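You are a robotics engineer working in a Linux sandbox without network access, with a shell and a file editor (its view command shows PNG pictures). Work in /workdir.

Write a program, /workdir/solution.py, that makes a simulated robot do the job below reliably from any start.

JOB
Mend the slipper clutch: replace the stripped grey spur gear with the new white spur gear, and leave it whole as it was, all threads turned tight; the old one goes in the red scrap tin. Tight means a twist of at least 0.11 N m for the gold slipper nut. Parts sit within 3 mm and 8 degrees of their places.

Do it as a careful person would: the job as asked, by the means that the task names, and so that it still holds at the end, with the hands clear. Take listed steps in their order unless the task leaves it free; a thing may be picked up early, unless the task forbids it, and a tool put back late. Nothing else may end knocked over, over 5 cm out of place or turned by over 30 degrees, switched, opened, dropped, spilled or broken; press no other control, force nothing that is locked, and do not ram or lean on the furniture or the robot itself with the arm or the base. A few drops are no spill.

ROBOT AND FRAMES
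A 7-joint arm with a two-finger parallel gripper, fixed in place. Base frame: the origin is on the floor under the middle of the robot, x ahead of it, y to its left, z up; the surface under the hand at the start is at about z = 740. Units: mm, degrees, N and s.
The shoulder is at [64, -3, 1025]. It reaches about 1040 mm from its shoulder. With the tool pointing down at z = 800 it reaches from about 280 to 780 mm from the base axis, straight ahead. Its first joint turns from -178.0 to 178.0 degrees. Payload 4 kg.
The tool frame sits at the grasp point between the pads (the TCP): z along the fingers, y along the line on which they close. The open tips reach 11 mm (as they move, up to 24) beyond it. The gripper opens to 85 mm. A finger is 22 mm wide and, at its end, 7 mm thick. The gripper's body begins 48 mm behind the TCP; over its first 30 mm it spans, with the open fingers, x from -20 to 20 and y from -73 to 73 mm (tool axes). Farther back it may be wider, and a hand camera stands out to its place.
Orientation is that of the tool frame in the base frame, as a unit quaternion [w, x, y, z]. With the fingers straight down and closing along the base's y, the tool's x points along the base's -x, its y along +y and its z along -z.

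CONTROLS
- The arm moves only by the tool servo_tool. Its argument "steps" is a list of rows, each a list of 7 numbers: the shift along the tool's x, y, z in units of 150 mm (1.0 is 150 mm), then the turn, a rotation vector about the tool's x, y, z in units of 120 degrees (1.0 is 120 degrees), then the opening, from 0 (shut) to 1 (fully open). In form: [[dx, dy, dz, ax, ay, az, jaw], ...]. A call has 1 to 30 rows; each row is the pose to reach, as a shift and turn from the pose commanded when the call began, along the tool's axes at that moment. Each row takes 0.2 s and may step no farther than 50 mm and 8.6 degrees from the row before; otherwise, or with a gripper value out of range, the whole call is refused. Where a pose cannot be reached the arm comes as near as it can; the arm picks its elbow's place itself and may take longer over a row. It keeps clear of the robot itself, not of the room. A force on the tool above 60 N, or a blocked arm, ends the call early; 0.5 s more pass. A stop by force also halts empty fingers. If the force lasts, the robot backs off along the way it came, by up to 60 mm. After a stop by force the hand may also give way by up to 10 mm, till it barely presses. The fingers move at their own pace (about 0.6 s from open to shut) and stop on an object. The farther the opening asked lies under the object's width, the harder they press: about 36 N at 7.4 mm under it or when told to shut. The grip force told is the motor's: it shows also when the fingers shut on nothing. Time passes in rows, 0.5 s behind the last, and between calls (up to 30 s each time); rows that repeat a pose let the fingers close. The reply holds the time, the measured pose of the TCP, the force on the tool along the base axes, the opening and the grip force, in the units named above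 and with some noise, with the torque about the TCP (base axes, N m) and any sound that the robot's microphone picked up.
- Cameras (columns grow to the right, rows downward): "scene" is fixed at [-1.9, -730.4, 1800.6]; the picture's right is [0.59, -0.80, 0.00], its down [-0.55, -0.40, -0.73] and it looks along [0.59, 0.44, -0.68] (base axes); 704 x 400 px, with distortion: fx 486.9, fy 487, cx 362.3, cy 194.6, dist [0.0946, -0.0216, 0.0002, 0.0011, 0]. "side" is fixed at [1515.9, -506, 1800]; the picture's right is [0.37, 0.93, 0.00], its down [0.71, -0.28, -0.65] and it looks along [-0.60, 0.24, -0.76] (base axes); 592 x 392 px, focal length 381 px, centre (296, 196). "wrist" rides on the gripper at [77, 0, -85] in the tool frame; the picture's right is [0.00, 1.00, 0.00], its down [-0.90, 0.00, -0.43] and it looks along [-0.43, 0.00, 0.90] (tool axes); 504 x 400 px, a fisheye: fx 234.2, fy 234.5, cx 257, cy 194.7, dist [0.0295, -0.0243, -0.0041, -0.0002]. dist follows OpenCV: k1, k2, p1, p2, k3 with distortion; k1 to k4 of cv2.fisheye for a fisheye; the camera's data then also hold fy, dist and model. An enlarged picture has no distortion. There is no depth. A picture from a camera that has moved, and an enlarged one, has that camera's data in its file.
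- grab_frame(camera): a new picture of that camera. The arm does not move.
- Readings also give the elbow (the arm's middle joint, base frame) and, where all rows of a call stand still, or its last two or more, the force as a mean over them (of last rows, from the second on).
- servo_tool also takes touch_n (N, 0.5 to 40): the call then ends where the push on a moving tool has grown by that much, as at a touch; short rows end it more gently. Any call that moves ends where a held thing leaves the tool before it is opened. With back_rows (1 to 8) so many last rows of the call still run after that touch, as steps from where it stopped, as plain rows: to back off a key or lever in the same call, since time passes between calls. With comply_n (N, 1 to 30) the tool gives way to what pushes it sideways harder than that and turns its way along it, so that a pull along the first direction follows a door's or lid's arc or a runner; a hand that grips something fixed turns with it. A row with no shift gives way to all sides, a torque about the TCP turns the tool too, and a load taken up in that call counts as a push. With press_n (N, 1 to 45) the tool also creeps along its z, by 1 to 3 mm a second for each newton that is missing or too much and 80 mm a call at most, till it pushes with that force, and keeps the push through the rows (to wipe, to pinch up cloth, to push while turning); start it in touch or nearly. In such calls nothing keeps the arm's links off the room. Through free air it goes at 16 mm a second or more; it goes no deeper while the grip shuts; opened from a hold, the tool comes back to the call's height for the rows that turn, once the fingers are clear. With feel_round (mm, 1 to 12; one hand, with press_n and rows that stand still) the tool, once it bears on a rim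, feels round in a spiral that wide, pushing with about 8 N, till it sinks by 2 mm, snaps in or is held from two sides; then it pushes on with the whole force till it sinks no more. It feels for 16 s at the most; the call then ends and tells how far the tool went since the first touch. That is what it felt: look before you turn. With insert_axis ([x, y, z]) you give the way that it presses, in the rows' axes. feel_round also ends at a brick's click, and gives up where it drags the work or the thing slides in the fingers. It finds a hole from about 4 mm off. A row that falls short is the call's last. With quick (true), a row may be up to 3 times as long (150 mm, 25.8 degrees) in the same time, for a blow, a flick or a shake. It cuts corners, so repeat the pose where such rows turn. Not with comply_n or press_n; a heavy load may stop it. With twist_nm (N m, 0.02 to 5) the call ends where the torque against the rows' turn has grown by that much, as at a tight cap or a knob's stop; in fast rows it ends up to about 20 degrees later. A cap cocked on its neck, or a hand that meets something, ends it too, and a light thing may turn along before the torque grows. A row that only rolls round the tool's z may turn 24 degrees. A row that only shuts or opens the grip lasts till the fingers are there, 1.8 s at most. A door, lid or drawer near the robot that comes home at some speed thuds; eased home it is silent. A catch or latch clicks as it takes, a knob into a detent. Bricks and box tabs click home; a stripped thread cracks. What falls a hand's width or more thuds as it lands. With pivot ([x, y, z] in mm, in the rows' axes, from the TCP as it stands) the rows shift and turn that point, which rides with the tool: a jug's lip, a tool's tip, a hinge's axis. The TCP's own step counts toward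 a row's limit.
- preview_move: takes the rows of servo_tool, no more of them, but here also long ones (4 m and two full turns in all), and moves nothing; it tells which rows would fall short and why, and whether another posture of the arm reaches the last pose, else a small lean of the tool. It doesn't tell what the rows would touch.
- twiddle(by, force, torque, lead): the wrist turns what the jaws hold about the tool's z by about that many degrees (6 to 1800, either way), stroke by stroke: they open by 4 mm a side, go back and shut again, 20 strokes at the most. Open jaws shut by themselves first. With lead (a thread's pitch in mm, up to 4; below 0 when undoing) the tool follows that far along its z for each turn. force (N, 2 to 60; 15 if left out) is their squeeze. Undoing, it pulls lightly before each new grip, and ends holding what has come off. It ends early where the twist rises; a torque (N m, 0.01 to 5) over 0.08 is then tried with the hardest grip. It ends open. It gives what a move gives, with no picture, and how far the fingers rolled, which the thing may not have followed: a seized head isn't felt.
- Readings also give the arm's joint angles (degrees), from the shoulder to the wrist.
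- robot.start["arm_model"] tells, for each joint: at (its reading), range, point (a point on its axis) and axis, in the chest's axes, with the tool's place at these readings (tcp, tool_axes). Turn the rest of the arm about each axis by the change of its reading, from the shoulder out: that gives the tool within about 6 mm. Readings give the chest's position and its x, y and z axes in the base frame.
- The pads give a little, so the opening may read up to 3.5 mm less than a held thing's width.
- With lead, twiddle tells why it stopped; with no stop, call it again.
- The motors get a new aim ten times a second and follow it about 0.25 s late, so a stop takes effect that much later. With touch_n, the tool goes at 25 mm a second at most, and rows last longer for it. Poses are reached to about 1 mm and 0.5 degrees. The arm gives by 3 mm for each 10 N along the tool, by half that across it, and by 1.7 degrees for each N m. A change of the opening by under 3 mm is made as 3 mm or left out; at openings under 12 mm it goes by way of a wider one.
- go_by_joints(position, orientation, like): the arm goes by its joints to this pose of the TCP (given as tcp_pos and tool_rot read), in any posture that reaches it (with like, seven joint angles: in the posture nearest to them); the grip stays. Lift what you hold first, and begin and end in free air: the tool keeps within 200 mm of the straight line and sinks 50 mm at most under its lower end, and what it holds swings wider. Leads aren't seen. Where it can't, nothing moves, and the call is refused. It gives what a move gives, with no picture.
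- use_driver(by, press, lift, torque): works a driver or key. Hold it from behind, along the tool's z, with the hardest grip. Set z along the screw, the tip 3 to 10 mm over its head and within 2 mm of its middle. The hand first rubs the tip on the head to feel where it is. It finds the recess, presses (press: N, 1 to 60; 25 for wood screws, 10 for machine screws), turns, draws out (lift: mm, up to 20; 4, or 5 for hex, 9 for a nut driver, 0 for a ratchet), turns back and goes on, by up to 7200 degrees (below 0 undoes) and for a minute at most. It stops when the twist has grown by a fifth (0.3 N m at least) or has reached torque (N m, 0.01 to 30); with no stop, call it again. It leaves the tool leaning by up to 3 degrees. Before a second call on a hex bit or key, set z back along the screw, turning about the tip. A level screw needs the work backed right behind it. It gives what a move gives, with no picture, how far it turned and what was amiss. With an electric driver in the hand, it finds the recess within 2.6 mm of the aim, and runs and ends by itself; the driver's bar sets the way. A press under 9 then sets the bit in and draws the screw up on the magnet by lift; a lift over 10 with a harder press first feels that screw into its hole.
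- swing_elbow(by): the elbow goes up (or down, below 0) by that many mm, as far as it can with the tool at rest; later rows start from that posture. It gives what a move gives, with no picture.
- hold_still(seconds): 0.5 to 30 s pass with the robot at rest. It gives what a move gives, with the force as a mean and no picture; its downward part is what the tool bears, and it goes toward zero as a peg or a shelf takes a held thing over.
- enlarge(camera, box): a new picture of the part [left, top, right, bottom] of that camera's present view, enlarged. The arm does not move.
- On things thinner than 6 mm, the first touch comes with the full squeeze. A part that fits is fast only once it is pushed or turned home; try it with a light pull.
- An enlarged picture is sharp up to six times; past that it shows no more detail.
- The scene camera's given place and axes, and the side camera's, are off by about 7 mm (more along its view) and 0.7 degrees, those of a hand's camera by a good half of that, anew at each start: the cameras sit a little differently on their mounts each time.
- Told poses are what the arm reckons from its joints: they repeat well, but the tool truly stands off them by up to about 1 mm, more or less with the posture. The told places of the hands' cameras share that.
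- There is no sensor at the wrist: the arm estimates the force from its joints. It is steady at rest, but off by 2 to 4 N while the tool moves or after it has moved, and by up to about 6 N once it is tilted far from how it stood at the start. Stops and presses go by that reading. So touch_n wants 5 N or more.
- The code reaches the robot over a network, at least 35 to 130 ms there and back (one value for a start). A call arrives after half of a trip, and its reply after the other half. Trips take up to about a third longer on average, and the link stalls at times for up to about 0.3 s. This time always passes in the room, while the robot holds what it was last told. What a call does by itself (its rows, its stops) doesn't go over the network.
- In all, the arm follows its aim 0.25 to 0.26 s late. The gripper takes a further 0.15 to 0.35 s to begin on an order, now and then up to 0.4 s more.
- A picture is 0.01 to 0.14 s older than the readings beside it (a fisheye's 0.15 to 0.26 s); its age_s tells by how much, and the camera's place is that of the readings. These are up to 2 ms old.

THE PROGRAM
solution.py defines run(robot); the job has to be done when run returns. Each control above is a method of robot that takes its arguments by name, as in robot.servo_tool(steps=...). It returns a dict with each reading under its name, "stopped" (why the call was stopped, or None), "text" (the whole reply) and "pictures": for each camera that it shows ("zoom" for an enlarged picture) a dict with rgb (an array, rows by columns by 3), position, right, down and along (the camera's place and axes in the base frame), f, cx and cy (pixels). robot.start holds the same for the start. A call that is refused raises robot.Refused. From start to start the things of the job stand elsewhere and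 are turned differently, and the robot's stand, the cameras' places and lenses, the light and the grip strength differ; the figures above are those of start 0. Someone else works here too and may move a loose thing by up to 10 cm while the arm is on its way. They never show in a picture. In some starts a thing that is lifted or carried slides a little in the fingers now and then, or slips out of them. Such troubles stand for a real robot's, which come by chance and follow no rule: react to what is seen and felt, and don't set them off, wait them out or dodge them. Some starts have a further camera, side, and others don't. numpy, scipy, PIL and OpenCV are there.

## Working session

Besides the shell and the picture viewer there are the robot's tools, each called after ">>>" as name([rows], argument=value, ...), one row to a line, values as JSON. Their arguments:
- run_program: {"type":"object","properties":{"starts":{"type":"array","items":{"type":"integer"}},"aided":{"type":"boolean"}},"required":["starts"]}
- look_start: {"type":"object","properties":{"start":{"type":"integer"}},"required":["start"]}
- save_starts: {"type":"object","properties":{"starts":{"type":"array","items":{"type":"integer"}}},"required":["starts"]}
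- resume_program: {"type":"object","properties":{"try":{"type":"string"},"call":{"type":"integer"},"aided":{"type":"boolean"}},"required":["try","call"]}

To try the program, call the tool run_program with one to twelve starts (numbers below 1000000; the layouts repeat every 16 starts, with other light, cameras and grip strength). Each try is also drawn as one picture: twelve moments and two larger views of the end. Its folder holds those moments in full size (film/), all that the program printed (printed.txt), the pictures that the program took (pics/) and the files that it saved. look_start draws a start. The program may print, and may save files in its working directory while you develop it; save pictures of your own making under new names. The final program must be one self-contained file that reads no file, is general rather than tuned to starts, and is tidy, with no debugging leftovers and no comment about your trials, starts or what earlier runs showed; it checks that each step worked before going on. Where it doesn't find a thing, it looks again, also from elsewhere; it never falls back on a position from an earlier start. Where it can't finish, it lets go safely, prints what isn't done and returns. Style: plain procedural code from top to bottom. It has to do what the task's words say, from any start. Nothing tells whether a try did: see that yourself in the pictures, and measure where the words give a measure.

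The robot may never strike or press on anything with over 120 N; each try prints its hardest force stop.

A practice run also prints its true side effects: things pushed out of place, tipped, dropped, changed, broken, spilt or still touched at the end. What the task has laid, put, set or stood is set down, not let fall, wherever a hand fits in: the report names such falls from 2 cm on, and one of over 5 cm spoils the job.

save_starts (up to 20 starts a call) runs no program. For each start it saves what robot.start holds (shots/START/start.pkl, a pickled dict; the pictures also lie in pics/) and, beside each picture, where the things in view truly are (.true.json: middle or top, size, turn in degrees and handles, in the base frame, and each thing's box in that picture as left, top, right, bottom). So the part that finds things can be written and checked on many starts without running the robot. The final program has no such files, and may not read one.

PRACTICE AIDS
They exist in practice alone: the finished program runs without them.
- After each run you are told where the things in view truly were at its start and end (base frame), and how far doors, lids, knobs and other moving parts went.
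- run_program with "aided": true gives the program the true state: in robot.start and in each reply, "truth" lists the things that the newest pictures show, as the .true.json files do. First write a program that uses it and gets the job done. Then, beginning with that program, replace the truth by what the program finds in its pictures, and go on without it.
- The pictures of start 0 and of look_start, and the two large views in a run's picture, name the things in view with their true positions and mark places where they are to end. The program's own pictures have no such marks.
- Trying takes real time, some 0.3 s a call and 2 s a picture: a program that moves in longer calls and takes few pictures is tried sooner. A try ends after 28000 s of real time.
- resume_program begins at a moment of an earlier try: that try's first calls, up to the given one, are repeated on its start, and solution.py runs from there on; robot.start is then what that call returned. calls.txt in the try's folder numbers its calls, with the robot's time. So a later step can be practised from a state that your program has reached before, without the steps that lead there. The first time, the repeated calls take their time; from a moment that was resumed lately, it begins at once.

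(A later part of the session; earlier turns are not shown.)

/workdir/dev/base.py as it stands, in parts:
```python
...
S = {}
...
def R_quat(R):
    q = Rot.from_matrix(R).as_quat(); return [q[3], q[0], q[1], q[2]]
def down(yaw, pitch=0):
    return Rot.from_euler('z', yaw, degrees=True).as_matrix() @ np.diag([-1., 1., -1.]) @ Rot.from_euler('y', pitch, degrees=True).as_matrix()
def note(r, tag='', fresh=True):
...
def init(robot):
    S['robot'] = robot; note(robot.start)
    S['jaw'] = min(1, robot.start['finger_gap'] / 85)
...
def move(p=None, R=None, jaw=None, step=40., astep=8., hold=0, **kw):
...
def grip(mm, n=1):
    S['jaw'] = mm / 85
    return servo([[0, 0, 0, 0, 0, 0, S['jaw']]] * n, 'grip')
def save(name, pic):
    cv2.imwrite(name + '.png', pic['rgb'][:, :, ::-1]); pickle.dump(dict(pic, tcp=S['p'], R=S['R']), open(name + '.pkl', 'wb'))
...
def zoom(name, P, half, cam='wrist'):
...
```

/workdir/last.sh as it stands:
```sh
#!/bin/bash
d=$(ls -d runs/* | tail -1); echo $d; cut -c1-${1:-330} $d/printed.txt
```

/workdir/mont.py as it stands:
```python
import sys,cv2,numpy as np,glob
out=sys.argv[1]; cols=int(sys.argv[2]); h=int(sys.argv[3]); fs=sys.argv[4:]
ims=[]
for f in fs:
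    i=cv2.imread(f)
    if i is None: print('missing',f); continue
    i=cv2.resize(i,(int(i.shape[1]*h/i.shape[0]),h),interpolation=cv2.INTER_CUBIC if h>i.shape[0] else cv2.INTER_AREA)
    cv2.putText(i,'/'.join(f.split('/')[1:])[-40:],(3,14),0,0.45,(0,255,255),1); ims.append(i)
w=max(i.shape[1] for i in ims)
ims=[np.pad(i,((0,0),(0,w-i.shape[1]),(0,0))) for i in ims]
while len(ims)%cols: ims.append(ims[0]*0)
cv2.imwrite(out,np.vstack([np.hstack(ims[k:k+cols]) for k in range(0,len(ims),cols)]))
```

>>> resume_program(try="runs/011_start0", call=162, aided=true)

```text
start 0: the program ran to its end; ended at 733 s after 41 calls; force stops 0; side effects: none; picture: runs/013_start0/film.png
truly, at the start (base frame, mm): new white spur gear middle [350.0, 385.0, 761.0], turned 0.0 degrees; black gear cover middle [569.0, 433.0, 843.0], turned 0.0 degrees; red scrap tin top [374.0, 495.0, 754.0], turned 0.0 degrees; white spring divider middle [262.0, 398.0, 753.0], turned 0.0 degrees; short blue spring middle [209.0, 398.0, 758.0], turned 0.0 degrees; gold spring cup middle [262.0, 458.0, 754.0], turned 0.0 degrees; long red spring middle [209.0, 458.0, 765.0], turned 0.0 degrees; red scrap tin middle [374.0, 495.0, 759.0], turned 0.0 degrees; gold shock body middle [155.0, 455.0, 767.0], turned 0.0 degrees; black rod end middle [235.0, 516.0, 761.0], turned 0.0 degrees; test gearbox middle [562.0, 433.0, 804.0], turned 0.0 degrees; blue parts board middle [562.0, 433.0, 751.0], turned 0.0 degrees; shock stand middle [52.0, 458.0, 767.0], turned 0.0 degrees; grey parts board middle [52.0, 458.0, 753.0], turned 0.0 degrees
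truly, at the end (base frame, mm): new white spur gear middle [562.0, 434.0, 831.0], turned 0.0 degrees; black gear cover middle [569.0, 434.0, 843.0], turned 0.0 degrees; stripped grey spur gear middle [374.0, 497.0, 757.0], turned 90.0 degrees; red scrap tin top [374.0, 495.0, 754.0], turned 0.0 degrees; test gearbox middle [562.0, 434.0, 804.0], turned 0.0 degrees; blue parts board middle [562.0, 433.0, 751.0], turned 0.0 degrees; red scrap tin middle [374.0, 495.0, 759.0], turned 0.0 degrees; slipper clutch leaflet middle [533.0, 715.0, 873.0], turned -3.0 degrees; gold spring cup middle [262.0, 458.0, 754.0], turned 0.0 degrees; white spring divider middle [262.0, 398.0, 753.0], turned 0.0 degrees; black rod end middle [235.0, 516.0, 761.0], turned 0.0 degrees; long red spring middle [209.0, 458.0, 765.0], turned 0.0 degrees; short blue spring middle [209.0, 398.0, 758.0], turned 0.0 degrees; gold shock body middle [155.0, 455.0, 767.0], turned 0.0 degrees
', [446.0, 366.0, 775.0], 0.0), ('test gearbox', [562.0, 433.0, 804.0], 0.0)] 51
>> [562. 433. 876.] time: 720.9 | tcp_pos: [562.2, 432.0, 875.8] | wrist_force: [1.2, -1.4, -0.2] | moment: [0.24, 0.43, 0.09] | finger_gap: 35.2 | gripper_force: 35.9 | ypr [-179.9, -0.1, 0.1] q7 -58.3
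>> 10 time: 723.0 | tcp_pos: [561.9, 432.6, 873.1] | wrist_force: [-1.1, -2.2, 9.4] | mean force: [-0.63, -1.94, 7.83] | moment: [-0.09, 0.49, 0.1] | finger_gap: 35.2 | gripper_force: 35.2 | ypr [-179.9, -0.0, 0.1] q7 -58.5
[('black gear cover', [569.0, 434.0, 844.0], 0.0), ('test gearbox', [562.0, 433.0, 804.0], 0.0)]
>> 15 time: 725.2 | tcp_pos: [562.0, 432.6, 873.0] | wrist_force: [-2.5, -3.5, 14.6] | mean force: [-2.26, -3.36, 13.92] | moment: [-0.15, 0.51, 0.11] | finger_gap: 35.2 | gripper_force: 35.5 | ypr [-179.9, 0.1, 0.0] q7 -58.5
[('black gear cover', [569.0, 434.0, 844.0], 0.0), ('test gearbox', [562.0, 434.0, 804.0], 0.0)]
>> 20 time: 727.5 | tcp_pos: [562.4, 432.7, 872.5] | wrist_force: [-2.0, -3.3, 19.4] | mean force: [-2.84, -4.11, 18.7] | moment: [-0.16, 0.5, 0.09] | finger_gap: 35.2 | gripper_force: 36.0 | ypr [-179.9, 0.3, -0.1] q7 -58.7
[('black gear cover', [569.0, 434.0, 844.0], 0.0), ('test gearbox', [562.0, 434.0, 804.0], 0.0)]
>> 25 time: 729.7 | tcp_pos: [563.1, 432.4, 865.5] | wrist_force: [-2.8, -4.7, 22.1] | mean force: [-2.6, -5.27, 21.47] | moment: [-0.18, 0.4, 0.1] | finger_gap: 35.2 | gripper_force: 36.1 | heard: snap | ypr [-179.9, 0.5, -0.2] q7 -59.0
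[('black gear cover', [569.0, 434.0, 843.0], 0.0), ('test gearbox', [562.0, 434.0, 804.0], 0.0)]
  truth [('r gear', [562.0, 434.0, 831.0], 0.0, 0, [828.0, 834.0]), (' plate', [562.0, 434.0, 837.0], 0.0, 0, [834.0, 840.0]), (' cover', [569.0, 434.0, 843.0], 0.0, 0, [818.0, 868.0]), ('r gear', [374.0, 497.0, 757.0], 90.0, 0, [754.0, 760.0])]
>> grip time: 732.0 | tcp_pos: [563.1, 432.4, 865.5] | wrist_force: [0.2, 0.1, 0.3] | mean force: [0.13, 0.08, 0.31] | moment: [0.02, 0.28, 0.06] | finger_gap: 49.9 | gripper_force: 0.0 | ypr [-179.9, 0.3, -0.2] q7 -58.9
>> [562. 433. 930.] time: 733.0 | tcp_pos: [561.6, 433.8, 912.6] | wrist_force: [0.8, 0.2, -1.6] | moment: [-0.03, 0.43, -0.02] | finger_gap: 49.9 | gripper_force: 0.1 | ypr [180.0, -0.3, 0.3] q7 -56.2
  truth [('r gear', [562.0, 434.0, 831.0], 0.0, 0, [828.0, 834.0]), (' plate', [562.0, 434.0, 837.0], 0.0, 0, [834.0, 840.0]), (' cover', [569.0, 434.0, 843.0], 0.0, 0, [818.0, 868.0]), ('r gear', [374.0, 497.0, 757.0], 90.0, 0, [754.0, 760.0])]
```

```bash
cd /workdir; ./last.sh 620 | sed 's/the force on the tool changed.*got//; s/\.0\b//g; s/| ypr.*//' | head -11
```

```text
runs/013_start0
None 330 [('gold slipper nut', [562, 433, 857], -165), ('black gear cover', [446, 366, 775], 0), ('test gearbox', [562, 433, 804], 0)]
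0.05 12 the twist at the wrist rose to the torque asked for 2 2 None [('gold slipper nut', [562, 433, 857], 179), ('black gear cover', [446, 366, 775], 0), ('test gearbox', [562, 433, 804], 0)] -166
0.09 12 the twist at the wrist rose to the torque asked for 2 2 None [('gold slipper nut', [562, 433, 857], 162), ('black gear cover', [446, 366, 775], 0), ('test gearbox', [562, 433, 804], 0)] 179
0.12 12 the twist at the wrist rose to the torque asked for 2 2 None [('gold slipper nut', [562, 433, 857], 152), ('black gear cover', [446, 366, 775], 0), ('test gearbox', [562, 433, 804], 0)] 167
0.16 12 the twist at the wrist rose to the torque asked for 2 2 None [('gold slipper nut', [562, 433, 857], 142), ('black gear cover', [446, 366, 775], 0), ('test gearbox', [562, 433, 804], 0)] 157
0.2 12 the twist at the wrist rose to the torque asked for 2 2 None [('gold slipper nut', [562, 433, 857], 133), ('black gear cover', [446, 366, 775], 0), ('test gearbox', [562, 433, 804], 0)] 146
0.2 12 the twist at the wrist rose to the torque asked for 2 2 None [('gold slipper nut', [562, 433, 857], 128), ('black gear cover', [446, 366, 775], 0), ('test gearbox', [562, 433, 804], 0)] 141
0.25 10 None 90 2 None [('gold slipper nut', [562, 433, 857], 124), ('black gear cover', [446, 366, 775], 0), ('test gearbox', [562, 433, 804], 0)] 51
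0.3 24 None 90 2 None [('gold slipper nut', [562, 433, 857], 123), ('black gear cover', [446, 366, 775], 0), ('test gearbox', [562, 433, 804], 0)] 81
0.4 15 None 90 2 None [('gold slipper nut', [562, 433, 857], 122), ('black gear cover', [446, 366, 775], 0), ('test gearbox', [562, 433, 804], 0)] 51
```

```bash
cd /workdir; cat > dev/e1.py <<'E'
def run(robot):
    init(robot)
    th = {t['name']: t for t in robot.start['truth'] if 'centre' in t}
    G = np.array(th['new white spur gear']['centre']); by = th['new white spur gear']['yaw']
    Rb = Rot.from_euler('z', by, degrees=True).as_matrix()
    A = np.array(th['black gear cover']['centre']) - Rb @ [7, 0, 0]
    print('G', G, by, A)
    q = list(robot.start['joint angles'])
    az = np.degrees(np.arctan2(G[1], G[0] - 60))
    like = [az, 30, 0, 80, 0, 70, (by + 360 - az + 180) % 360 - 180]
    S['verbose'] = 1
    r = note(robot.go_by_joints(position=[G[0], G[1], 1040.], orientation=R_quat(down(by + 180)), like=like)); print(r['joint angles'], r['elbow'])
    S['verbose'] = 0
    save('wide', robot.grab_frame(camera='wrist')['pictures']['wrist'])
    k = 0
    for h, dy in [(910, 0), (860, 0), (800, 0), (820, -60), (820, -30), (820, 0), (820, 45), (820, 90), (820, 135), (820, 60), (820, 0), (900, 0)]:
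        move([G[0], G[1], h], down(by + 180 + dy), jaw=85)
        note(robot.hold_still(seconds=0.5), fresh=False)
        zoom('g%02d' % k, G, 42 if h > 840 else 55); k += 1
        print(k, S['r']['joint angles'], S['r']['elbow'])
    P = A + Rb @ [-140, -40, 0]
    move([P[0], P[1], 900], down(by + 180))
    for g in [10, 30, 50]:
        grip(g, 3)
        zoom('f%02d' % g, S['p'] + S['R'] @ [11, 0, 10], 42 + g * 0.7); print('gap', S['r']['finger_gap'])
    move([A[0], A[1], 940], down(by + 180), jaw=60)
    zoom('c0', [A[0], A[1], 840], 75); print(S['r']['joint angles'], S['r']['elbow'])
    save('wide2', robot.grab_frame(camera='wrist')['pictures']['wrist'])
    move([A[0], A[1], 905], down(by + 180), jaw=60)
    zoom('c1', [A[0], A[1], 840], 85)
E
cat dev/base.py dev/e1.py > solution.py
```

```text
(no output)
```

>>> run_program(starts=[0,1,2,3,5,7], aided=true)

```text
start 0: the program ran to its end; ended at 53 s after 50 calls; force stops 0; side effects: none; picture: runs/014_start0/film.png
truly, at the start (base frame, mm): new white spur gear middle [350.0, 385.0, 761.0], turned 0.0 degrees; black gear cover middle [569.0, 433.0, 843.0], turned 0.0 degrees; red scrap tin top [374.0, 495.0, 754.0], turned 0.0 degrees; white spring divider middle [262.0, 398.0, 753.0], turned 0.0 degrees; short blue spring middle [209.0, 398.0, 758.0], turned 0.0 degrees; gold spring cup middle [262.0, 458.0, 754.0], turned 0.0 degrees; long red spring middle [209.0, 458.0, 765.0], turned 0.0 degrees; red scrap tin middle [374.0, 495.0, 759.0], turned 0.0 degrees; gold shock body middle [155.0, 455.0, 767.0], turned 0.0 degrees; black rod end middle [235.0, 516.0, 761.0], turned 0.0 degrees; test gearbox middle [562.0, 433.0, 804.0], turned 0.0 degrees; blue parts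 board middle [562.0, 433.0, 751.0], turned 0.0 degrees; shock stand middle [52.0, 458.0, 767.0], turned 0.0 degrees; grey parts board middle [52.0, 458.0, 753.0], turned 0.0 degrees
truly, at the end (base frame, mm): new white spur gear middle [350.0, 385.0, 761.0], turned 0.0 degrees; black gear cover middle [569.0, 433.0, 843.0], turned 0.0 degrees; red scrap tin top [374.0, 495.0, 754.0], turned 0.0 degrees; test gearbox middle [562.0, 433.0, 804.0], turned 0.0 degrees; blue parts board middle [562.0, 433.0, 751.0], turned 0.0 degrees; red scrap tin middle [374.0, 495.0, 759.0], turned 0.0 degrees; slipper clutch leaflet middle [533.0, 715.0, 873.0], turned -3.0 degrees; gold spring cup middle [262.0, 458.0, 754.0], turned 0.0 degrees; white spring divider middle [262.0, 398.0, 753.0], turned 0.0 degrees; black rod end middle [235.0, 516.0, 761.0], turned 0.0 degrees; long red spring middle [209.0, 458.0, 765.0], turned 0.0 degrees; short blue spring middle [209.0, 398.0, 758.0], turned 0.0 degrees; gold shock body middle [155.0, 455.0, 767.0], turned 0.0 degrees
G [350. 385. 761.] 0.0 [562. 433. 843.]
>>  time: 9.9 | tcp_pos: [349.8, 385.2, 1040.2] | wrist_force: [1.4, -2.0, 0.9] | moment: [0.13, 0.39, -0.16] | finger_gap: 85.1 | gripper_force: 0.0 | ypr [-179.8, -0.1, -0.0] q7 -52.2
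[53.5, 24.3, 1.1, 76.4, -0.5, 79.3, -52.2] [166.9, 135.9, 1408.0]
1 [53.3, 30.7, 0.7, 91.4, -0.4, 57.7, -52.7] [193.1, 169.3, 1387.1]
2 [53.2, 34.7, 0.7, 95.1, -0.4, 50.0, -52.6] [208.0, 188.9, 1371.0]
3 [53.1, 40.6, 0.5, 97.7, -0.4, 41.8, -52.2] [229.0, 216.1, 1344.2]
4 [64.1, 39.0, 17.4, 97.8, -15.4, 45.3, -99.3] [182.1, 237.1, 1351.2]
5 [58.7, 38.5, 9.2, 97.5, -8.4, 44.5, -75.6] [201.0, 222.2, 1352.8]
6 [53.7, 38.4, 1.2, 97.2, -0.9, 44.5, -52.2] [218.9, 207.9, 1354.0]
7 [46.0, 39.2, -10.9, 96.9, 10.1, 44.8, -17.0] [248.0, 186.9, 1351.2]
8 [37.1, 41.3, -24.7, 96.8, 22.2, 46.6, 18.1] [283.0, 162.2, 1343.1]
9 [30.7, 44.5, -36.2, 95.9, 32.6, 50.6, 54.3] [315.0, 144.1, 1327.1]
10 [42.3, 40.0, -16.3, 96.5, 14.6, 45.7, -5.5] [263.0, 176.8, 1348.0]
11 [53.0, 38.5, 0.2, 97.2, -0.2, 44.3, -52.8] [222.0, 205.9, 1353.9]
12 [53.0, 31.5, 0.2, 92.2, -0.1, 56.3, -52.9] [197.1, 171.9, 1384.0]
gap 9.9
gap 30.1
gap 49.9
[41.0, 56.3, 1.5, 35.5, -1.3, 88.6, -40.3] [328.1, 225.0, 1258.0]

start 1: the program ran to its end; ended at 55 s after 50 calls; force stops 0; side effects: none; picture: runs/014_start1/film.png
truly, at the start (base frame, mm): new white spur gear middle [555.0, 60.0, 761.0], turned -45.0 degrees; black gear cover middle [744.0, -61.0, 843.0], turned -45.0 degrees; red scrap tin top [589.0, -66.0, 753.0], turned 49.0 degrees; red scrap tin middle [588.0, -66.0, 758.0], turned 49.0 degrees; white spring divider middle [502.0, 131.0, 753.0], turned -45.0 degrees; short blue spring middle [465.0, 169.0, 758.0], turned -45.0 degrees; gold spring cup middle [545.0, 174.0, 754.0], turned -45.0 degrees; long red spring middle [507.0, 211.0, 765.0], turned -45.0 degrees; gold shock body middle [467.0, 247.0, 767.0], turned -45.0 degrees; test gearbox middle [739.0,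 -56.0, 804.0], turned -45.0 degrees; black rod end middle [566.0, 234.0, 761.0], turned -45.0 degrees; blue parts board middle [739.0, -56.0, 751.0], turned -45.0 degrees; shock stand middle [396.0, 322.0, 767.0], turned -45.0 degrees
truly, at the end (base frame, mm): new white spur gear middle [555.0, 60.0, 761.0], turned -45.0 degrees; black gear cover middle [744.0, -61.0, 843.0], turned -45.0 degrees; red scrap tin top [589.0, -66.0, 753.0], turned 49.0 degrees; test gearbox middle [739.0, -56.0, 804.0], turned -45.0 degrees; blue parts board middle [739.0, -56.0, 751.0], turned -45.0 degrees; red scrap tin middle [588.0, -66.0, 758.0], turned 49.0 degrees; slipper clutch leaflet middle [933.0, 183.0, 873.0], turned -40.0 degrees; gold spring cup middle [545.0, 174.0, 754.0], turned -45.0 degrees; white spring divider middle [502.0, 131.0, 753.0], turned -45.0 degrees; black rod end middle [566.0, 234.0, 761.0], turned -45.0 degrees; long red spring middle [507.0, 211.0, 765.0], turned -45.0 degrees; gold shock body middle [467.0, 247.0, 767.0], turned -45.0 degrees
G [555.  60. 761.] -45.0 [739.05025253 -56.05025253 843.        ]
>>  time: 10.3 | tcp_pos: [555.1, 59.9, 1040.2] | wrist_force: [-0.2, -1.5, -0.1] | moment: [0.13, 0.12, 0.09] | finger_gap: 85.2 | gripper_force: 0.1 | ypr [135.1, -0.2, -0.2] q7 -50.9
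[7.5, 26.6, 1.5, 72.8, -1.0, 80.6, -50.9] [248.0, 19.0, 1401.0]
1 [7.8, 32.6, 1.7, 87.9, -1.0, 59.4, -50.8] [286.0, 26.0, 1379.0]
2 [7.9, 36.4, 1.8, 91.5, -1.2, 52.0, -50.6] [308.0, 29.1, 1363.0]
3 [7.2, 42.0, 0.6, 94.4, -0.4, 43.5, -51.3] [339.8, 29.9, 1336.9]
4 [18.1, 40.7, 17.9, 94.3, -15.7, 47.5, -98.8] [324.1, 80.0, 1342.9]
5 [13.2, 40.2, 10.1, 93.8, -8.7, 46.7, -74.6] [325.7, 57.2, 1345.9]
6 [8.3, 40.1, 2.2, 93.5, -1.6, 46.5, -50.6] [329.1, 34.1, 1346.0]
7 [-0.1, 41.1, -11.2, 92.8, 10.3, 47.4, -15.6] [336.0, -5.9, 1343.0]
8 [-7.3, 42.8, -23.0, 92.6, 20.6, 49.1, 21.1] [340.9, -42.1, 1334.9]
9 [-13.5, 45.4, -34.0, 92.7, 31.0, 51.5, 57.4] [347.9, -76.0, 1323.1]
10 [-2.6, 41.6, -15.2, 92.9, 13.7, 47.6, -3.4] [336.9, -18.0, 1341.1]
11 [8.1, 40.2, 1.8, 93.4, -1.2, 46.7, -51.0] [330.1, 33.0, 1346.1]
12 [8.3, 33.5, 2.2, 88.4, -1.1, 58.4, -51.0] [291.0, 27.9, 1374.8]
gap 10.5
gap 30.3
gap 50.4
[-4.2, 60.9, 3.7, 25.4, -3.3, 93.9, -39.3] [425.7, -32.0, 1228.9]

start 2: the program ran to its end; ended at 50 s after 50 calls; force stops 0; side effects: none; picture: runs/014_start2/film.png
truly, at the start (base frame, mm): new white spur gear middle [555.0, 60.0, 761.0], turned -45.0 degrees; black gear cover middle [744.0, -61.0, 843.0], turned -45.0 degrees; red scrap tin top [648.0, 85.0, 754.0], turned 131.0 degrees
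truly, at the end (base frame, mm): new white spur gear middle [555.0, 60.0, 761.0], turned -45.0 degrees; black gear cover middle [744.0, -61.0, 843.0], turned -45.0 degrees; red scrap tin top [648.0, 85.0, 754.0], turned 131.0 degrees; test gearbox middle [739.0, -56.0, 804.0], turned -45.0 degrees; blue parts board middle [739.0, -56.0, 751.0], turned -45.0 degrees; red scrap tin middle [648.0, 85.0, 759.0], turned 131.0 degrees; slipper clutch leaflet middle [974.0, 111.0, 873.0], turned -50.0 degrees; gold spring cup middle [545.0, 174.0, 754.0], turned -45.0 degrees; white spring divider middle [502.0, 131.0, 753.0], turned -45.0 degrees; black rod end middle [566.0, 234.0, 761.0], turned -45.0 degrees; long red spring middle [507.0, 211.0, 765.0], turned -45.0 degrees; short blue spring middle [465.0, 169.0, 758.0], turned -45.0 degrees; gold shock body middle [467.0, 247.0, 767.0], turned -45.0 degrees
G [555.  60. 761.] -45.0 [739.05025253 -56.05025253 843.        ]
>>  time: 4.2 | tcp_pos: [554.8, 59.8, 1039.9] | wrist_force: [0.0, 0.1, 1.0] | moment: [0.15, -0.06, -0.09] | finger_gap: 85.1 | gripper_force: 0.0 | ypr [135.2, 0.0, -0.3] q7 -51.2
[6.9, 26.5, 0.5, 73.1, -0.4, 80.3, -51.2] [247.0, 17.1, 1401.2]
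1 [7.4, 32.9, 0.9, 87.5, -0.4, 59.9, -51.8] [287.0, 24.0, 1378.2]
2 [7.3, 36.7, 0.9, 91.0, -0.5, 52.5, -51.2] [310.1, 27.1, 1362.0]
3 [7.5, 42.1, 1.0, 94.1, -0.8, 44.0, -51.0] [340.1, 30.9, 1336.9]
4 [18.2, 40.8, 18.3, 94.0, -16.0, 47.8, -98.4] [324.0, 81.1, 1342.0]
5 [12.5, 40.1, 9.0, 93.8, -7.9, 46.6, -75.3] [327.0, 52.9, 1345.9]
6 [7.6, 40.0, 1.2, 93.6, -0.9, 46.3, -51.3] [328.9, 31.0, 1347.1]
7 [0.3, 40.6, -10.6, 93.5, 9.9, 46.5, -15.2] [333.1, -3.9, 1345.2]
8 [-7.1, 42.4, -22.4, 93.3, 20.3, 48.1, 21.2] [339.0, -40.2, 1336.8]
9 [-14.1, 45.5, -35.0, 92.9, 31.7, 51.5, 57.0] [347.2, -79.2, 1322.1]
10 [-2.1, 41.3, -14.5, 93.1, 13.4, 47.3, -3.3] [336.1, -15.9, 1342.0]
11 [7.3, 40.0, 0.9, 93.6, -0.7, 46.2, -51.1] [328.9, 28.8, 1346.8]
12 [7.6, 33.3, 1.2, 88.8, -0.8, 57.7, -51.1] [289.9, 24.9, 1376.1]
gap 9.2
gap 30.1
gap 50.0
[-4.3, 60.7, 2.9, 25.6, -2.6, 93.6, -39.2] [426.1, -33.0, 1230.1]

start 3: the program ran to its end; ended at 46 s after 50 calls; force stops 0; side effects: none; picture: runs/014_start3/film.png
truly, at the start (base frame, mm): new white spur gear middle [385.0, -350.0, 761.0], turned -90.0 degrees; black gear cover middle [433.0, -569.0, 843.0], turned -90.0 degrees; red scrap tin top [496.0, -428.0, 754.0], turned 170.0 degrees
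truly, at the end (base frame, mm): new white spur gear middle [385.0, -350.0, 761.0], turned -90.0 degrees; black gear cover middle [433.0, -569.0, 843.0], turned -90.0 degrees; red scrap tin top [496.0, -428.0, 754.0], turned 170.0 degrees; test gearbox middle [433.0, -562.0, 804.0], turned -90.0 degrees; blue parts board middle [433.0, -562.0, 751.0], turned -90.0 degrees; red scrap tin middle [496.0, -428.0, 759.0], turned 170.0 degrees; slipper clutch leaflet middle [694.0, -650.0, 873.0], turned -94.0 degrees; gold spring cup middle [458.0, -262.0, 754.0], turned -90.0 degrees; white spring divider middle [398.0, -262.0, 753.0], turned -90.0 degrees; black rod end middle [516.0, -235.0, 761.0], turned -90.0 degrees; long red spring middle [458.0, -209.0, 765.0], turned -90.0 degrees; short blue spring middle [398.0, -209.0, 758.0], turned -90.0 degrees; gold shock body middle [455.0, -155.0, 767.0], turned -90.0 degrees
G [ 385. -350.  761.] -90.0 [ 433. -562.  843.]
>>  time: 3.2 | tcp_pos: [385.4, -349.8, 1040.2] | wrist_force: [0.8, 0.2, -0.2] | moment: [-0.25, 0.07, 0.13] | finger_gap: 85.3 | gripper_force: 0.0 | ypr [90.2, 0.2, 0.0] q7 -42.1
[-46.1, 23.6, 1.7, 77.6, -0.6, 78.7, -42.1] [173.1, -125.0, 1409.8]
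1 [-45.6, 30.3, 2.5, 92.1, -1.4, 57.9, -41.8] [205.1, -155.0, 1388.0]
2 [-45.8, 34.4, 2.4, 95.9, -2.1, 49.8, -40.8] [222.1, -174.0, 1371.8]
3 [-46.6, 40.1, 1.2, 98.8, -1.5, 41.1, -41.3] [242.1, -201.0, 1346.0]
4 [-34.9, 38.7, 19.1, 98.9, -17.0, 45.0, -87.6] [274.0, -156.0, 1351.8]
5 [-40.7, 38.2, 10.2, 98.3, -9.1, 44.3, -64.5] [254.0, -173.9, 1354.9]
6 [-45.5, 38.1, 2.6, 98.0, -2.2, 44.1, -40.8] [238.0, -188.9, 1355.9]
7 [-54.1, 38.9, -10.5, 97.3, 9.3, 44.8, -5.8] [210.0, -217.0, 1353.0]
8 [-61.3, 40.5, -22.0, 97.4, 19.7, 45.9, 30.2] [185.1, -241.0, 1346.0]
9 [-68.8, 43.6, -34.6, 97.2, 31.2, 49.0, 65.6] [157.8, -270.0, 1332.2]
10 [-56.9, 39.3, -14.7, 97.6, 12.8, 44.7, 6.5] [199.9, -224.9, 1350.8]
11 [-46.2, 38.0, 1.6, 98.2, -1.5, 43.7, -41.3] [234.8, -191.0, 1356.0]
12 [-45.7, 30.9, 2.4, 93.3, -1.6, 55.8, -41.3] [206.9, -158.1, 1386.2]
gap 9.7
gap 30.5
gap 50.5
[-55.5, 58.9, 4.8, 29.8, -4.2, 91.6, -32.0] [260.0, -299.8, 1241.8]

start 5: the program ran to its end; ended at 47 s after 50 calls; force stops 0; side effects: none; picture: runs/014_start5/film.png
truly, at the start (base frame, mm): new white spur gear middle [335.0, -250.0, 761.0], turned -90.0 degrees; black gear cover middle [383.0, -469.0, 843.0], turned -90.0 degrees; red scrap tin top [445.0, -274.0, 754.0], turned -90.0 degrees; red scrap tin middle [445.0, -274.0, 759.0], turned -90.0 degrees; gold spring cup middle [408.0, -162.0, 754.0], turned -90.0 degrees; long red spring middle [408.0, -109.0, 765.0], turned -90.0 degrees; white spring divider middle [348.0, -162.0, 753.0], turned -90.0 degrees; short blue spring middle [348.0, -109.0, 758.0], turned -90.0 degrees; gold shock body middle [405.0, -55.0, 767.0], turned -90.0 degrees; test gearbox middle [383.0, -462.0, 804.0], turned -90.0 degrees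; blue parts board middle [383.0, -462.0, 751.0], turned -90.0 degrees; shock pair leaflet middle [667.0, 48.0, 873.0], turned -90.0 degrees; slipper clutch leaflet middle [632.0, -558.0, 873.0], turned -94.0 degrees; shock stand middle [408.0, 48.0, 767.0], turned -90.0 degrees; grey parts board middle [408.0, 48.0, 753.0], turned -90.0 degrees
truly, at the end (base frame, mm): new white spur gear middle [335.0, -250.0, 761.0], turned -90.0 degrees; black gear cover middle [383.0, -469.0, 843.0], turned -90.0 degrees; red scrap tin top [445.0, -274.0, 754.0], turned -90.0 degrees; test gearbox middle [383.0, -462.0, 804.0], turned -90.0 degrees; blue parts board middle [383.0, -462.0, 751.0], turned -90.0 degrees; red scrap tin middle [445.0, -274.0, 759.0], turned -90.0 degrees; slipper clutch leaflet middle [632.0, -558.0, 873.0], turned -94.0 degrees; gold spring cup middle [408.0, -162.0, 754.0], turned -90.0 degrees; white spring divider middle [348.0, -162.0, 753.0], turned -90.0 degrees; black rod end middle [466.0, -135.0, 761.0], turned -90.0 degrees; gold shock body middle [405.0, -55.0, 767.0], turned -90.0 degrees
G [ 335. -250.  761.] -90.0 [ 383. -462.  843.]
>>  time: 5.1 | tcp_pos: [335.0, -250.0, 1039.9] | wrist_force: [-0.9, 1.4, 0.2] | moment: [-0.29, 0.02, 0.07] | finger_gap: 85.1 | gripper_force: 0.0 | ypr [90.2, 0.0, 0.0] q7 -50.6
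[-55.3, 10.4, -15.4, 96.6, 2.9, 73.4, -50.6] [98.0, -64.0, 1439.1]
1 [-54.3, 19.4, -15.3, 111.7, 6.7, 49.8, -54.5] [136.1, -114.9, 1422.0]
2 [-52.6, 24.5, -13.4, 115.9, 8.6, 40.5, -56.2] [161.1, -140.8, 1407.8]
3 [-49.9, 31.9, -10.1, 119.4, 11.0, 29.6, -58.4] [197.9, -172.9, 1382.8]
4 [-37.7, 28.4, 6.3, 119.0, -5.4, 32.6, -102.2] [216.2, -127.1, 1395.1]
5 [-45.0, 28.7, -3.4, 118.7, 3.0, 32.5, -80.6] [198.9, -146.8, 1394.1]
6 [-50.8, 29.3, -11.1, 118.3, 9.8, 33.1, -57.3] [185.0, -162.0, 1392.0]
7 [-59.9, 31.2, -23.9, 117.9, 21.5, 35.1, -24.0] [163.0, -190.0, 1386.0]
8 [-68.7, 34.3, -36.6, 117.7, 33.0, 38.2, 10.1] [139.0, -220.9, 1374.1]
9 [-76.3, 39.0, -48.8, 117.6, 43.7, 43.0, 44.9] [114.3, -254.9, 1355.0]
10 [-63.0, 32.2, -28.4, 117.8, 25.6, 36.0, -12.8] [155.0, -200.2, 1382.1]
11 [-51.3, 29.4, -11.7, 118.4, 10.2, 33.1, -57.5] [184.1, -163.8, 1392.0]
12 [-53.3, 20.2, -13.6, 112.6, 6.0, 47.8, -53.6] [141.8, -119.1, 1419.9]
gap 10.3
gap 30.4
gap 50.4
[-61.2, 39.9, -11.5, 69.4, 7.8, 71.5, -40.3] [184.1, -238.0, 1348.9]

start 7: the program ran to its end; ended at 48 s after 50 calls; force stops 0; side effects: none; picture: runs/014_start7/film.png
truly, at the start (base frame, mm): new white spur gear middle [484.0, 131.0, 761.0], turned -45.0 degrees; black gear cover middle [673.0, 10.0, 843.0], turned -45.0 degrees; red scrap tin top [623.0, 156.0, 754.0], turned 139.0 degrees
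truly, at the end (base frame, mm): new white spur gear middle [484.0, 131.0, 761.0], turned -45.0 degrees; black gear cover middle [673.0, 10.0, 843.0], turned -45.0 degrees; red scrap tin top [623.0, 156.0, 754.0], turned 139.0 degrees; test gearbox middle [668.0, 15.0, 804.0], turned -45.0 degrees; blue parts board middle [668.0, 15.0, 751.0], turned -45.0 degrees; red scrap tin middle [623.0, 156.0, 759.0], turned 139.0 degrees; slipper clutch leaflet middle [898.0, 199.0, 873.0], turned -41.0 degrees; gold spring cup middle [474.0, 245.0, 754.0], turned -45.0 degrees; white spring divider middle [431.0, 202.0, 753.0], turned -45.0 degrees; black rod end middle [496.0, 305.0, 761.0], turned -45.0 degrees; long red spring middle [436.0, 282.0, 765.0], turned -45.0 degrees; short blue spring middle [394.0, 240.0, 758.0], turned -45.0 degrees; gold shock body middle [396.0, 317.0, 767.0], turned -45.0 degrees
G [484. 131. 761.] -45.0 [668.05025253  14.94974747 843.        ]
>>  time: 4.3 | tcp_pos: [483.9, 131.3, 1039.5] | wrist_force: [1.0, -2.2, -0.1] | moment: [0.31, 0.18, 0.13] | finger_gap: 85.3 | gripper_force: 0.0 | ypr [134.8, 0.2, -0.1] q7 -65.1
[11.2, 19.4, -8.4, 84.3, 3.0, 76.3, -65.1] [196.9, 21.9, 1421.8]
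1 [11.9, 26.7, -7.4, 98.8, 4.1, 54.8, -65.7] [246.2, 34.0, 1401.0]
2 [12.6, 31.2, -6.6, 102.4, 4.8, 46.7, -66.3] [273.3, 42.0, 1384.9]
3 [12.2, 37.4, -6.9, 105.7, 6.7, 37.1, -67.9] [311.0, 47.9, 1359.0]
4 [24.4, 34.9, 10.9, 105.4, -9.8, 40.5, -113.1] [283.0, 94.9, 1369.0]
5 [17.9, 34.9, 1.5, 104.9, -1.5, 40.2, -90.6] [291.0, 69.0, 1369.8]
6 [12.7, 35.3, -6.3, 104.6, 5.5, 40.5, -67.3] [297.9, 47.9, 1368.9]
7 [4.4, 36.6, -18.3, 104.4, 16.0, 41.4, -31.3] [309.0, 12.9, 1364.1]
8 [-3.6, 39.5, -31.1, 103.8, 27.6, 44.6, 3.1] [323.9, -23.0, 1352.1]
9 [-10.7, 43.4, -43.3, 103.8, 38.8, 48.8, 38.5] [339.0, -60.0, 1334.0]
10 [1.5, 37.5, -22.7, 104.1, 19.9, 42.4, -19.6] [314.1, 1.1, 1360.0]
11 [12.2, 35.3, -6.8, 104.7, 5.8, 40.4, -67.1] [297.9, 45.9, 1369.1]
12 [11.6, 27.6, -7.5, 99.6, 4.1, 53.1, -65.6] [251.0, 33.9, 1398.1]
gap 10.0
gap 30.0
gap 50.0
[-0.9, 46.3, -4.7, 56.3, 3.1, 77.8, -47.8] [362.9, -10.2, 1315.9]
```

```bash
cd /workdir; ls runs | tail -6
```

```text
014_start0
014_start1
014_start2
014_start3
014_start5
014_start7
```

```bash
cd /workdir; grep -o '"name": "red scrap tin", "centre[^}]*' shots/{1,11,14,4}/pics/000_wrist.true.json; python3 mont.py m.png 6 330 $(for s in 0 1 2 3 5 7; do for n in wide g00 g07 f10 f50 c1; do echo runs/014_start$s/$n.png; done; done)
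```

```text
shots/1/pics/000_wrist.true.json:"name": "red scrap tin", "centre": [588.0, -66.0, 758.0], "size": [90.0, 80.0, 18.0], "yaw": 49.0, "tilt": 12, "foot_top_z": [740.0, 777.0], "box": [199, 175, 262, 236]
shots/14/pics/000_wrist.true.json:"name": "red scrap tin", "centre": [480.0, -271.0, 759.0], "size": [90.0, 80.0, 18.0], "yaw": 135.0, "tilt": 0, "foot_top_z": [750.0, 768.0], "box": [295, 244, 345, 288]
shots/4/pics/000_wrist.true.json:"name": "red scrap tin", "centre": [637.0, 105.0, 759.0], "size": [90.0, 80.0, 18.0], "yaw": 112.0, "tilt": 0, "foot_top_z": [750.0, 768.0], "box": [282, 169, 345, 228]
```

View /workdir/m.png

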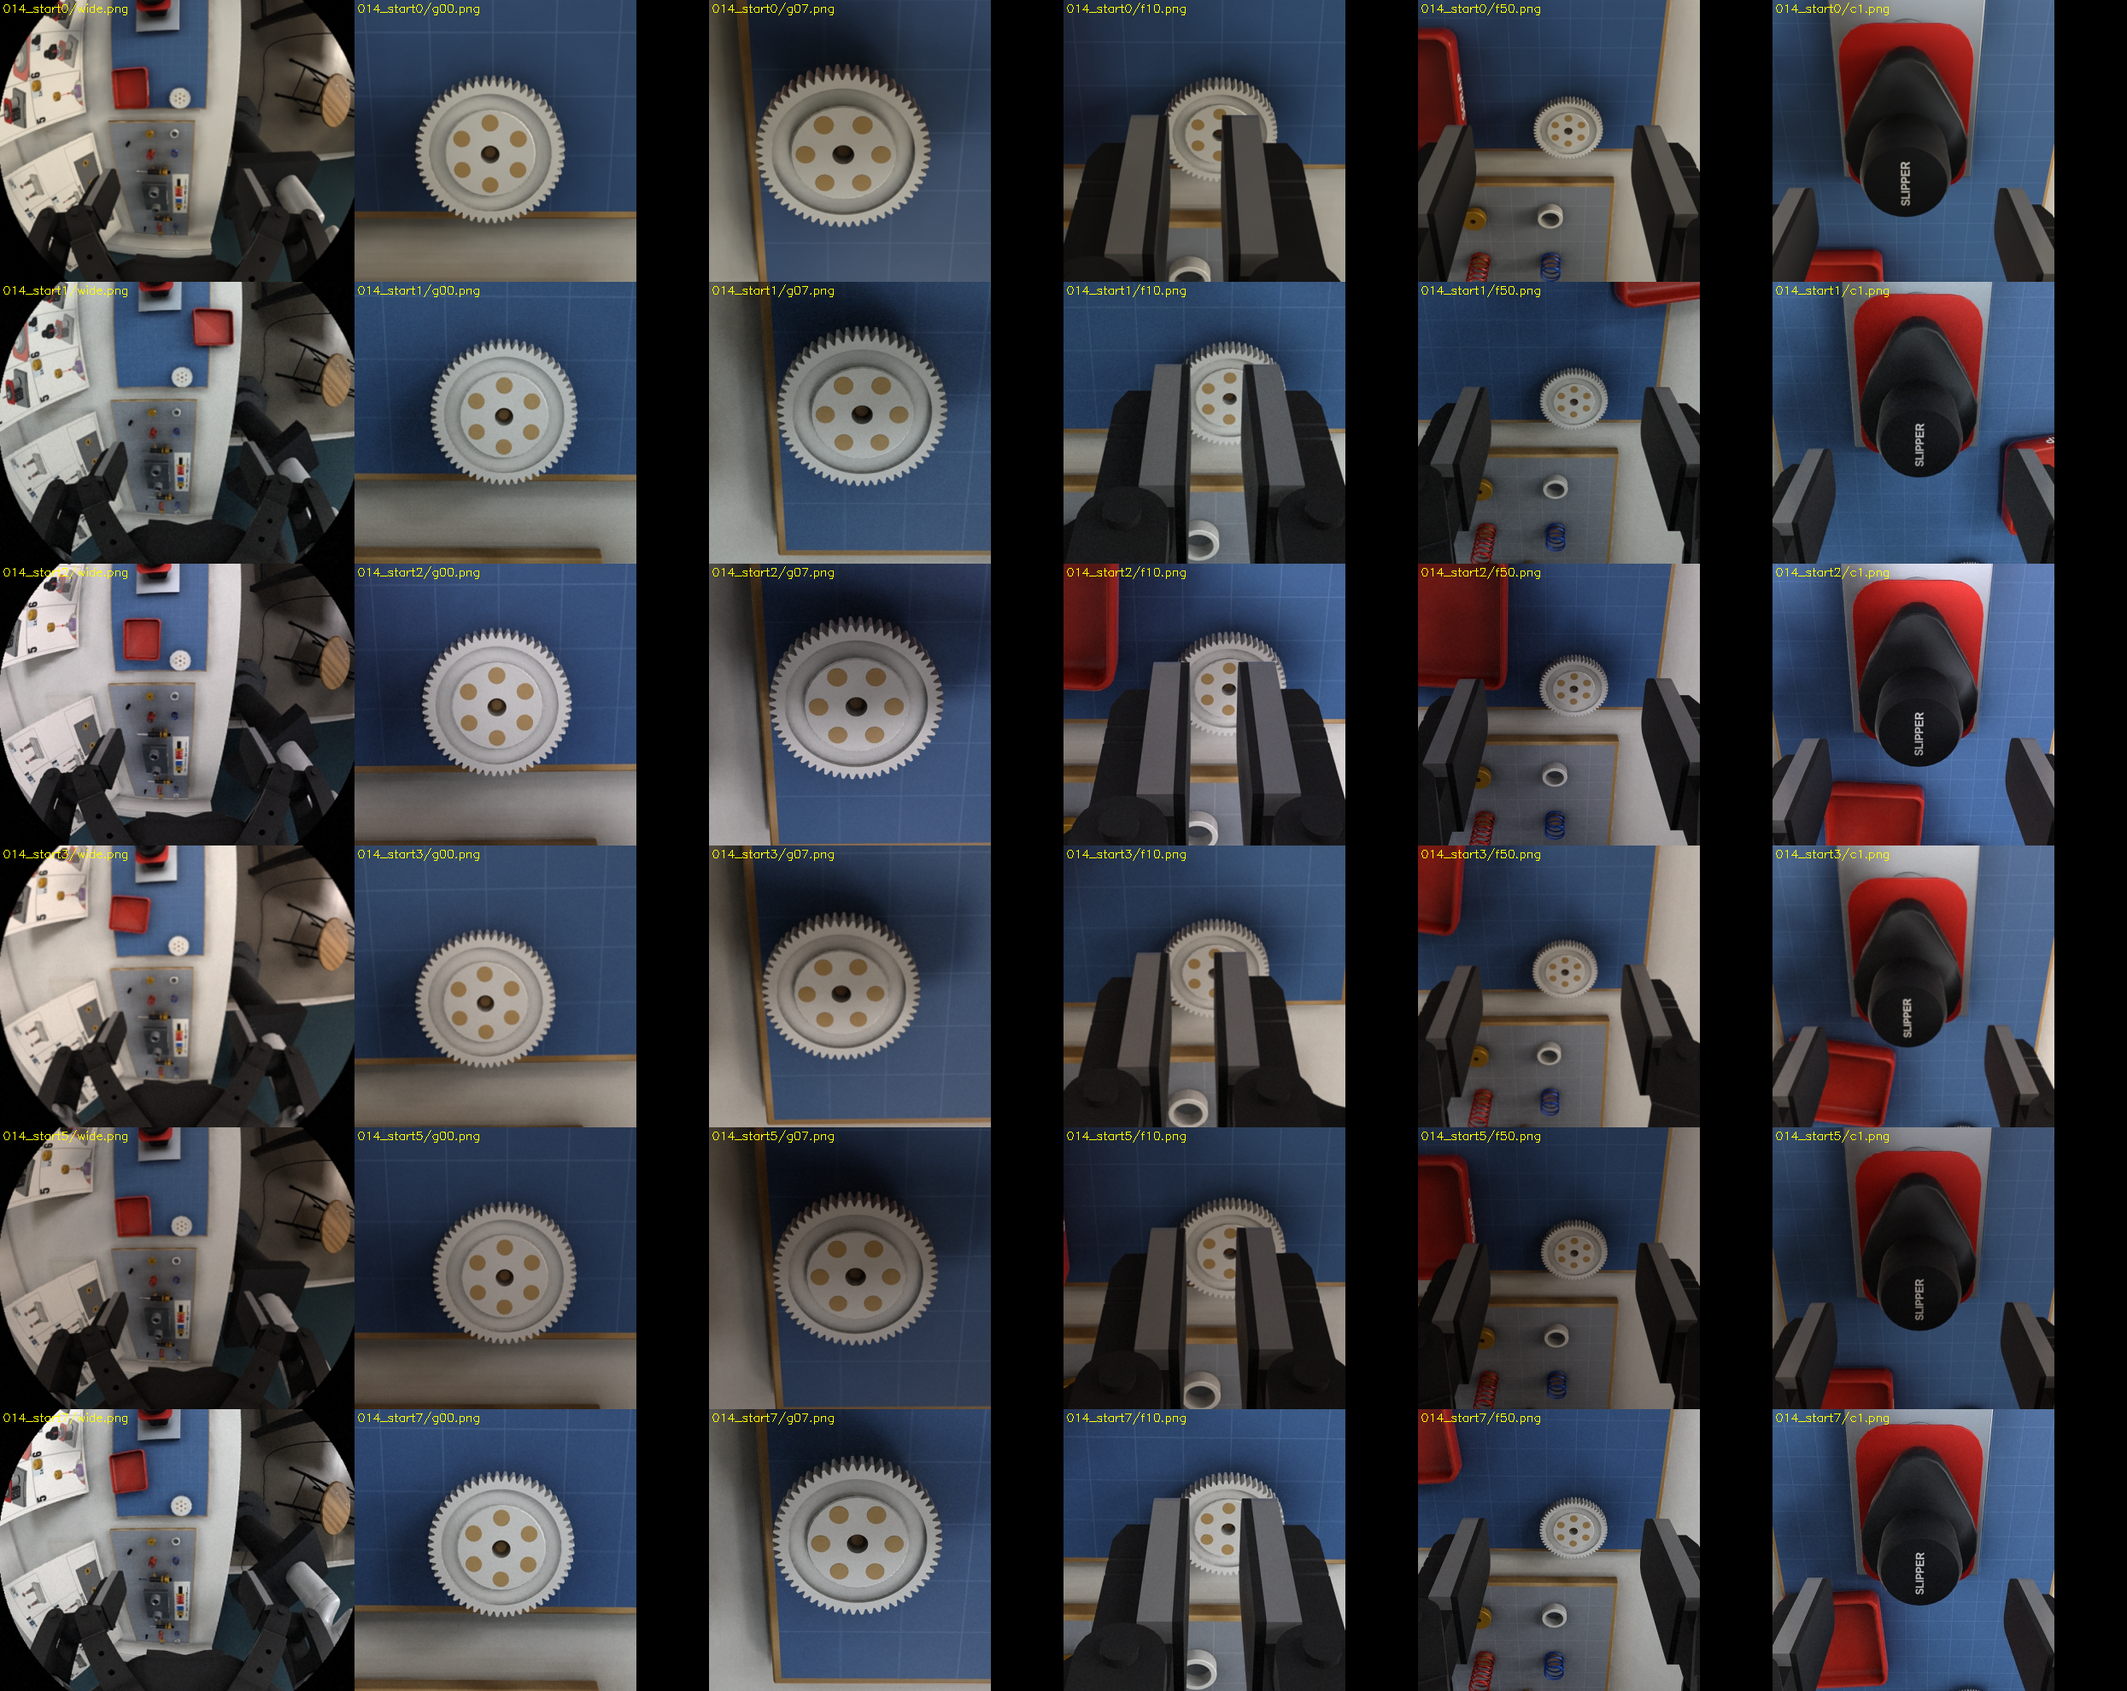

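```bash
cd /workdir; cat > dev/cal.py <<'E'
import pickle, numpy as np, cv2, glob, sys
from scipy.optimize import least_squares
from scipy.spatial.transform import Rotation as Rot
np.set_printoptions(precision=2, suppress=True, linewidth=160)
def axes(p): return np.array([p['right'], p['down'], p['along']]).T
def proj(p, P, pos=None, A=None):
    pos = p['position'] if pos is None else pos; A = axes(p) if A is None else A
    c = (P - pos) @ A
    return np.stack([p['cx'] + p['f'] * c[..., 0] / c[..., 2], p['cy'] + p['f'] * c[..., 1] / c[..., 2]], -1)
def top(p, c, z, half, res):
    g = np.arange(-half, half + 1e-6, res); X, Y = np.meshgrid(c[0] + g, c[1] + g)
    uv = proj(p, np.stack([X, Y, X * 0 + z], -1)).astype(np.float32)
    return cv2.remap(p['rgb'], uv[..., 0], uv[..., 1], cv2.INTER_LINEAR), g
def pads(p, c):
    im, g = top(p, c, 764, 22, 0.1); f = cv2.GaussianBlur(im.astype(float), (0, 0), 1.5)
    w = (f[..., 0] - f[..., 2]) / (f.sum(2) + 10)
    base = np.median(w[170:270, 170:270]); hi = np.percentile(w[70:370, 70:370], 95)
    base = np.median(w[70:370, 70:370])
    n, lab, st, cen = cv2.connectedComponentsWithStats((w > (base + hi) / 2).astype(np.uint8))
    pts = [cen[i] for i in range(1, n) if 1300 < st[i, 4] < 2600 and abs(st[i, 2] - st[i, 3]) < 8]
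    P = np.array([[c[0] + g[0] + 0.1 * u, c[1] + g[0] + 0.1 * v, 764] for u, v in pts])
    return P, [st[i, 4] for i in range(1, n) if st[i,4] > 500]
Gs = {0: (350, 385, 0), 1: (555, 60, -45), 2: (555, 60, -45), 3: (385, -350, -90), 5: (335, -250, -90), 7: (484, 131, -45)}
for s, G in Gs.items():
    V = []
    for f in sorted(glob.glob(f'runs/014_start{s}/g*.pkl')):
        p = pickle.load(open(f, 'rb')); P, ar = pads(p, G)
        if len(P) != 6: print(f, len(P), ar); continue
        c = P.mean(0); a = np.degrees(np.arctan2(P[:, 1] - c[1], P[:, 0] - c[0])) - G[2]
        k = np.round(a / 60).astype(int) % 6
        V.append((p, proj(p, P), k))
    def res(x, use, full=False):
        out = []; mm = []
        for j in use:
            p, uv, k = V[j]; R = p['R']
            a = np.radians(x[10] + 60 * k); P = np.stack([x[6] + x[9] * np.cos(a), x[7] + x[9] * np.sin(a), x[8] + 0 * a], -1)
            pos = p['position'] + R @ x[:3]; A = Rot.from_rotvec(R @ x[3:6], degrees=True).as_matrix() @ axes(p)
            e = (proj(p, P, pos, A) - uv) * np.linalg.norm(P[0] - pos) / p['f']; m = e.mean(0)
            out += [m / 0.15, (e - m).ravel() / 0.02]; mm.append([*m, (e - m).std()])
        if full: return np.array(mm)
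        return np.concatenate(out + [x[:3] / 4, x[3:6] / 0.4, [(x[8] - 764) / 0.5]])
    x0 = np.array([0, 0, 0, 0, 0, 0, G[0], G[1], 764, 10, G[2]], float)
    for use in [range(len(V)), [0, 2, 3, 8, 10]]:
        r = least_squares(res, x0, args=(use,)); sd = np.sqrt(np.diag(np.linalg.inv(r.jac.T @ r.jac)))
        print(s, r.x - x0, '\n   sd', sd)
        if len(use) > 6: print(res(r.x, range(len(V)), True).T)
E
python3 dev/cal.py
```

```text
runs/014_start0/g03.pkl 7 [np.int32(3511), np.int32(2290), np.int32(2250), np.int32(1509), np.int32(2278), np.int32(2211), np.int32(2224), np.int32(2273), np.int32(2159)]
runs/014_start0/g06.pkl 7 [np.int32(2315), np.int32(2281), np.int32(2307), np.int32(2172), np.int32(1486), np.int32(2239), np.int32(2194)]
runs/014_start0/g08.pkl 7 [np.int32(2364), np.int32(2281), np.int32(2362), np.int32(2226), np.int32(1895), np.int32(2249), np.int32(2217)]
runs/014_start0/g09.pkl 7 [np.int32(2278), np.int32(2259), np.int32(2287), np.int32(2247), np.int32(1398), np.int32(2270), np.int32(2220)]
0 [-2.96  2.    7.76 -0.24  0.44 -0.01  0.5  -0.73  0.11 -0.01 -0.31] 
   sd [0.18 0.53 0.56 0.05 0.05 0.4  0.09 0.09 0.5  0.02 0.4 ]
[[ 0.   -0.16 -0.01 -0.    0.17  0.01 -0.13  0.11]
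 [ 0.01 -0.01 -0.07 -0.07 -0.02  0.21  0.01 -0.06]
 [ 0.    0.    0.    0.01  0.01  0.01  0.01  0.01]]Traceback (most recent call last):
  File "/workdir/dev/cal.py", line 44, in <module>
    r = least_squares(res, x0, args=(use,)); sd = np.sqrt(np.diag(np.linalg.inv(r.jac.T @ r.jac)))
    return func(*args, **kwargs)
    vector_fun = VectorFunction(
        fun_wrapped,
    ...<6 lines>...
        workers=workers
    )
    self._update_fun()
    ~~~~~~~~~~~~~~~~^^
    self.f = self.fun_wrapped(xp_copy(self.x))
             ~~~~~~~~~~~~~~~~^^^^^^^^^^^^^^^^^
    return np.atleast_1d(self.fun(x))
                         ~~~~~~~~^^^
    return self.f(x, *self.args, **self.kwargs)
           ~~~~~~^^^^^^^^^^^^^^^^^^^^^^^^^^^^^^
  File "/workdir/dev/cal.py", line 35, in res
    p, uv, k = V[j]; R = p['R']
               ~^^^
IndexError: list index out of range
```

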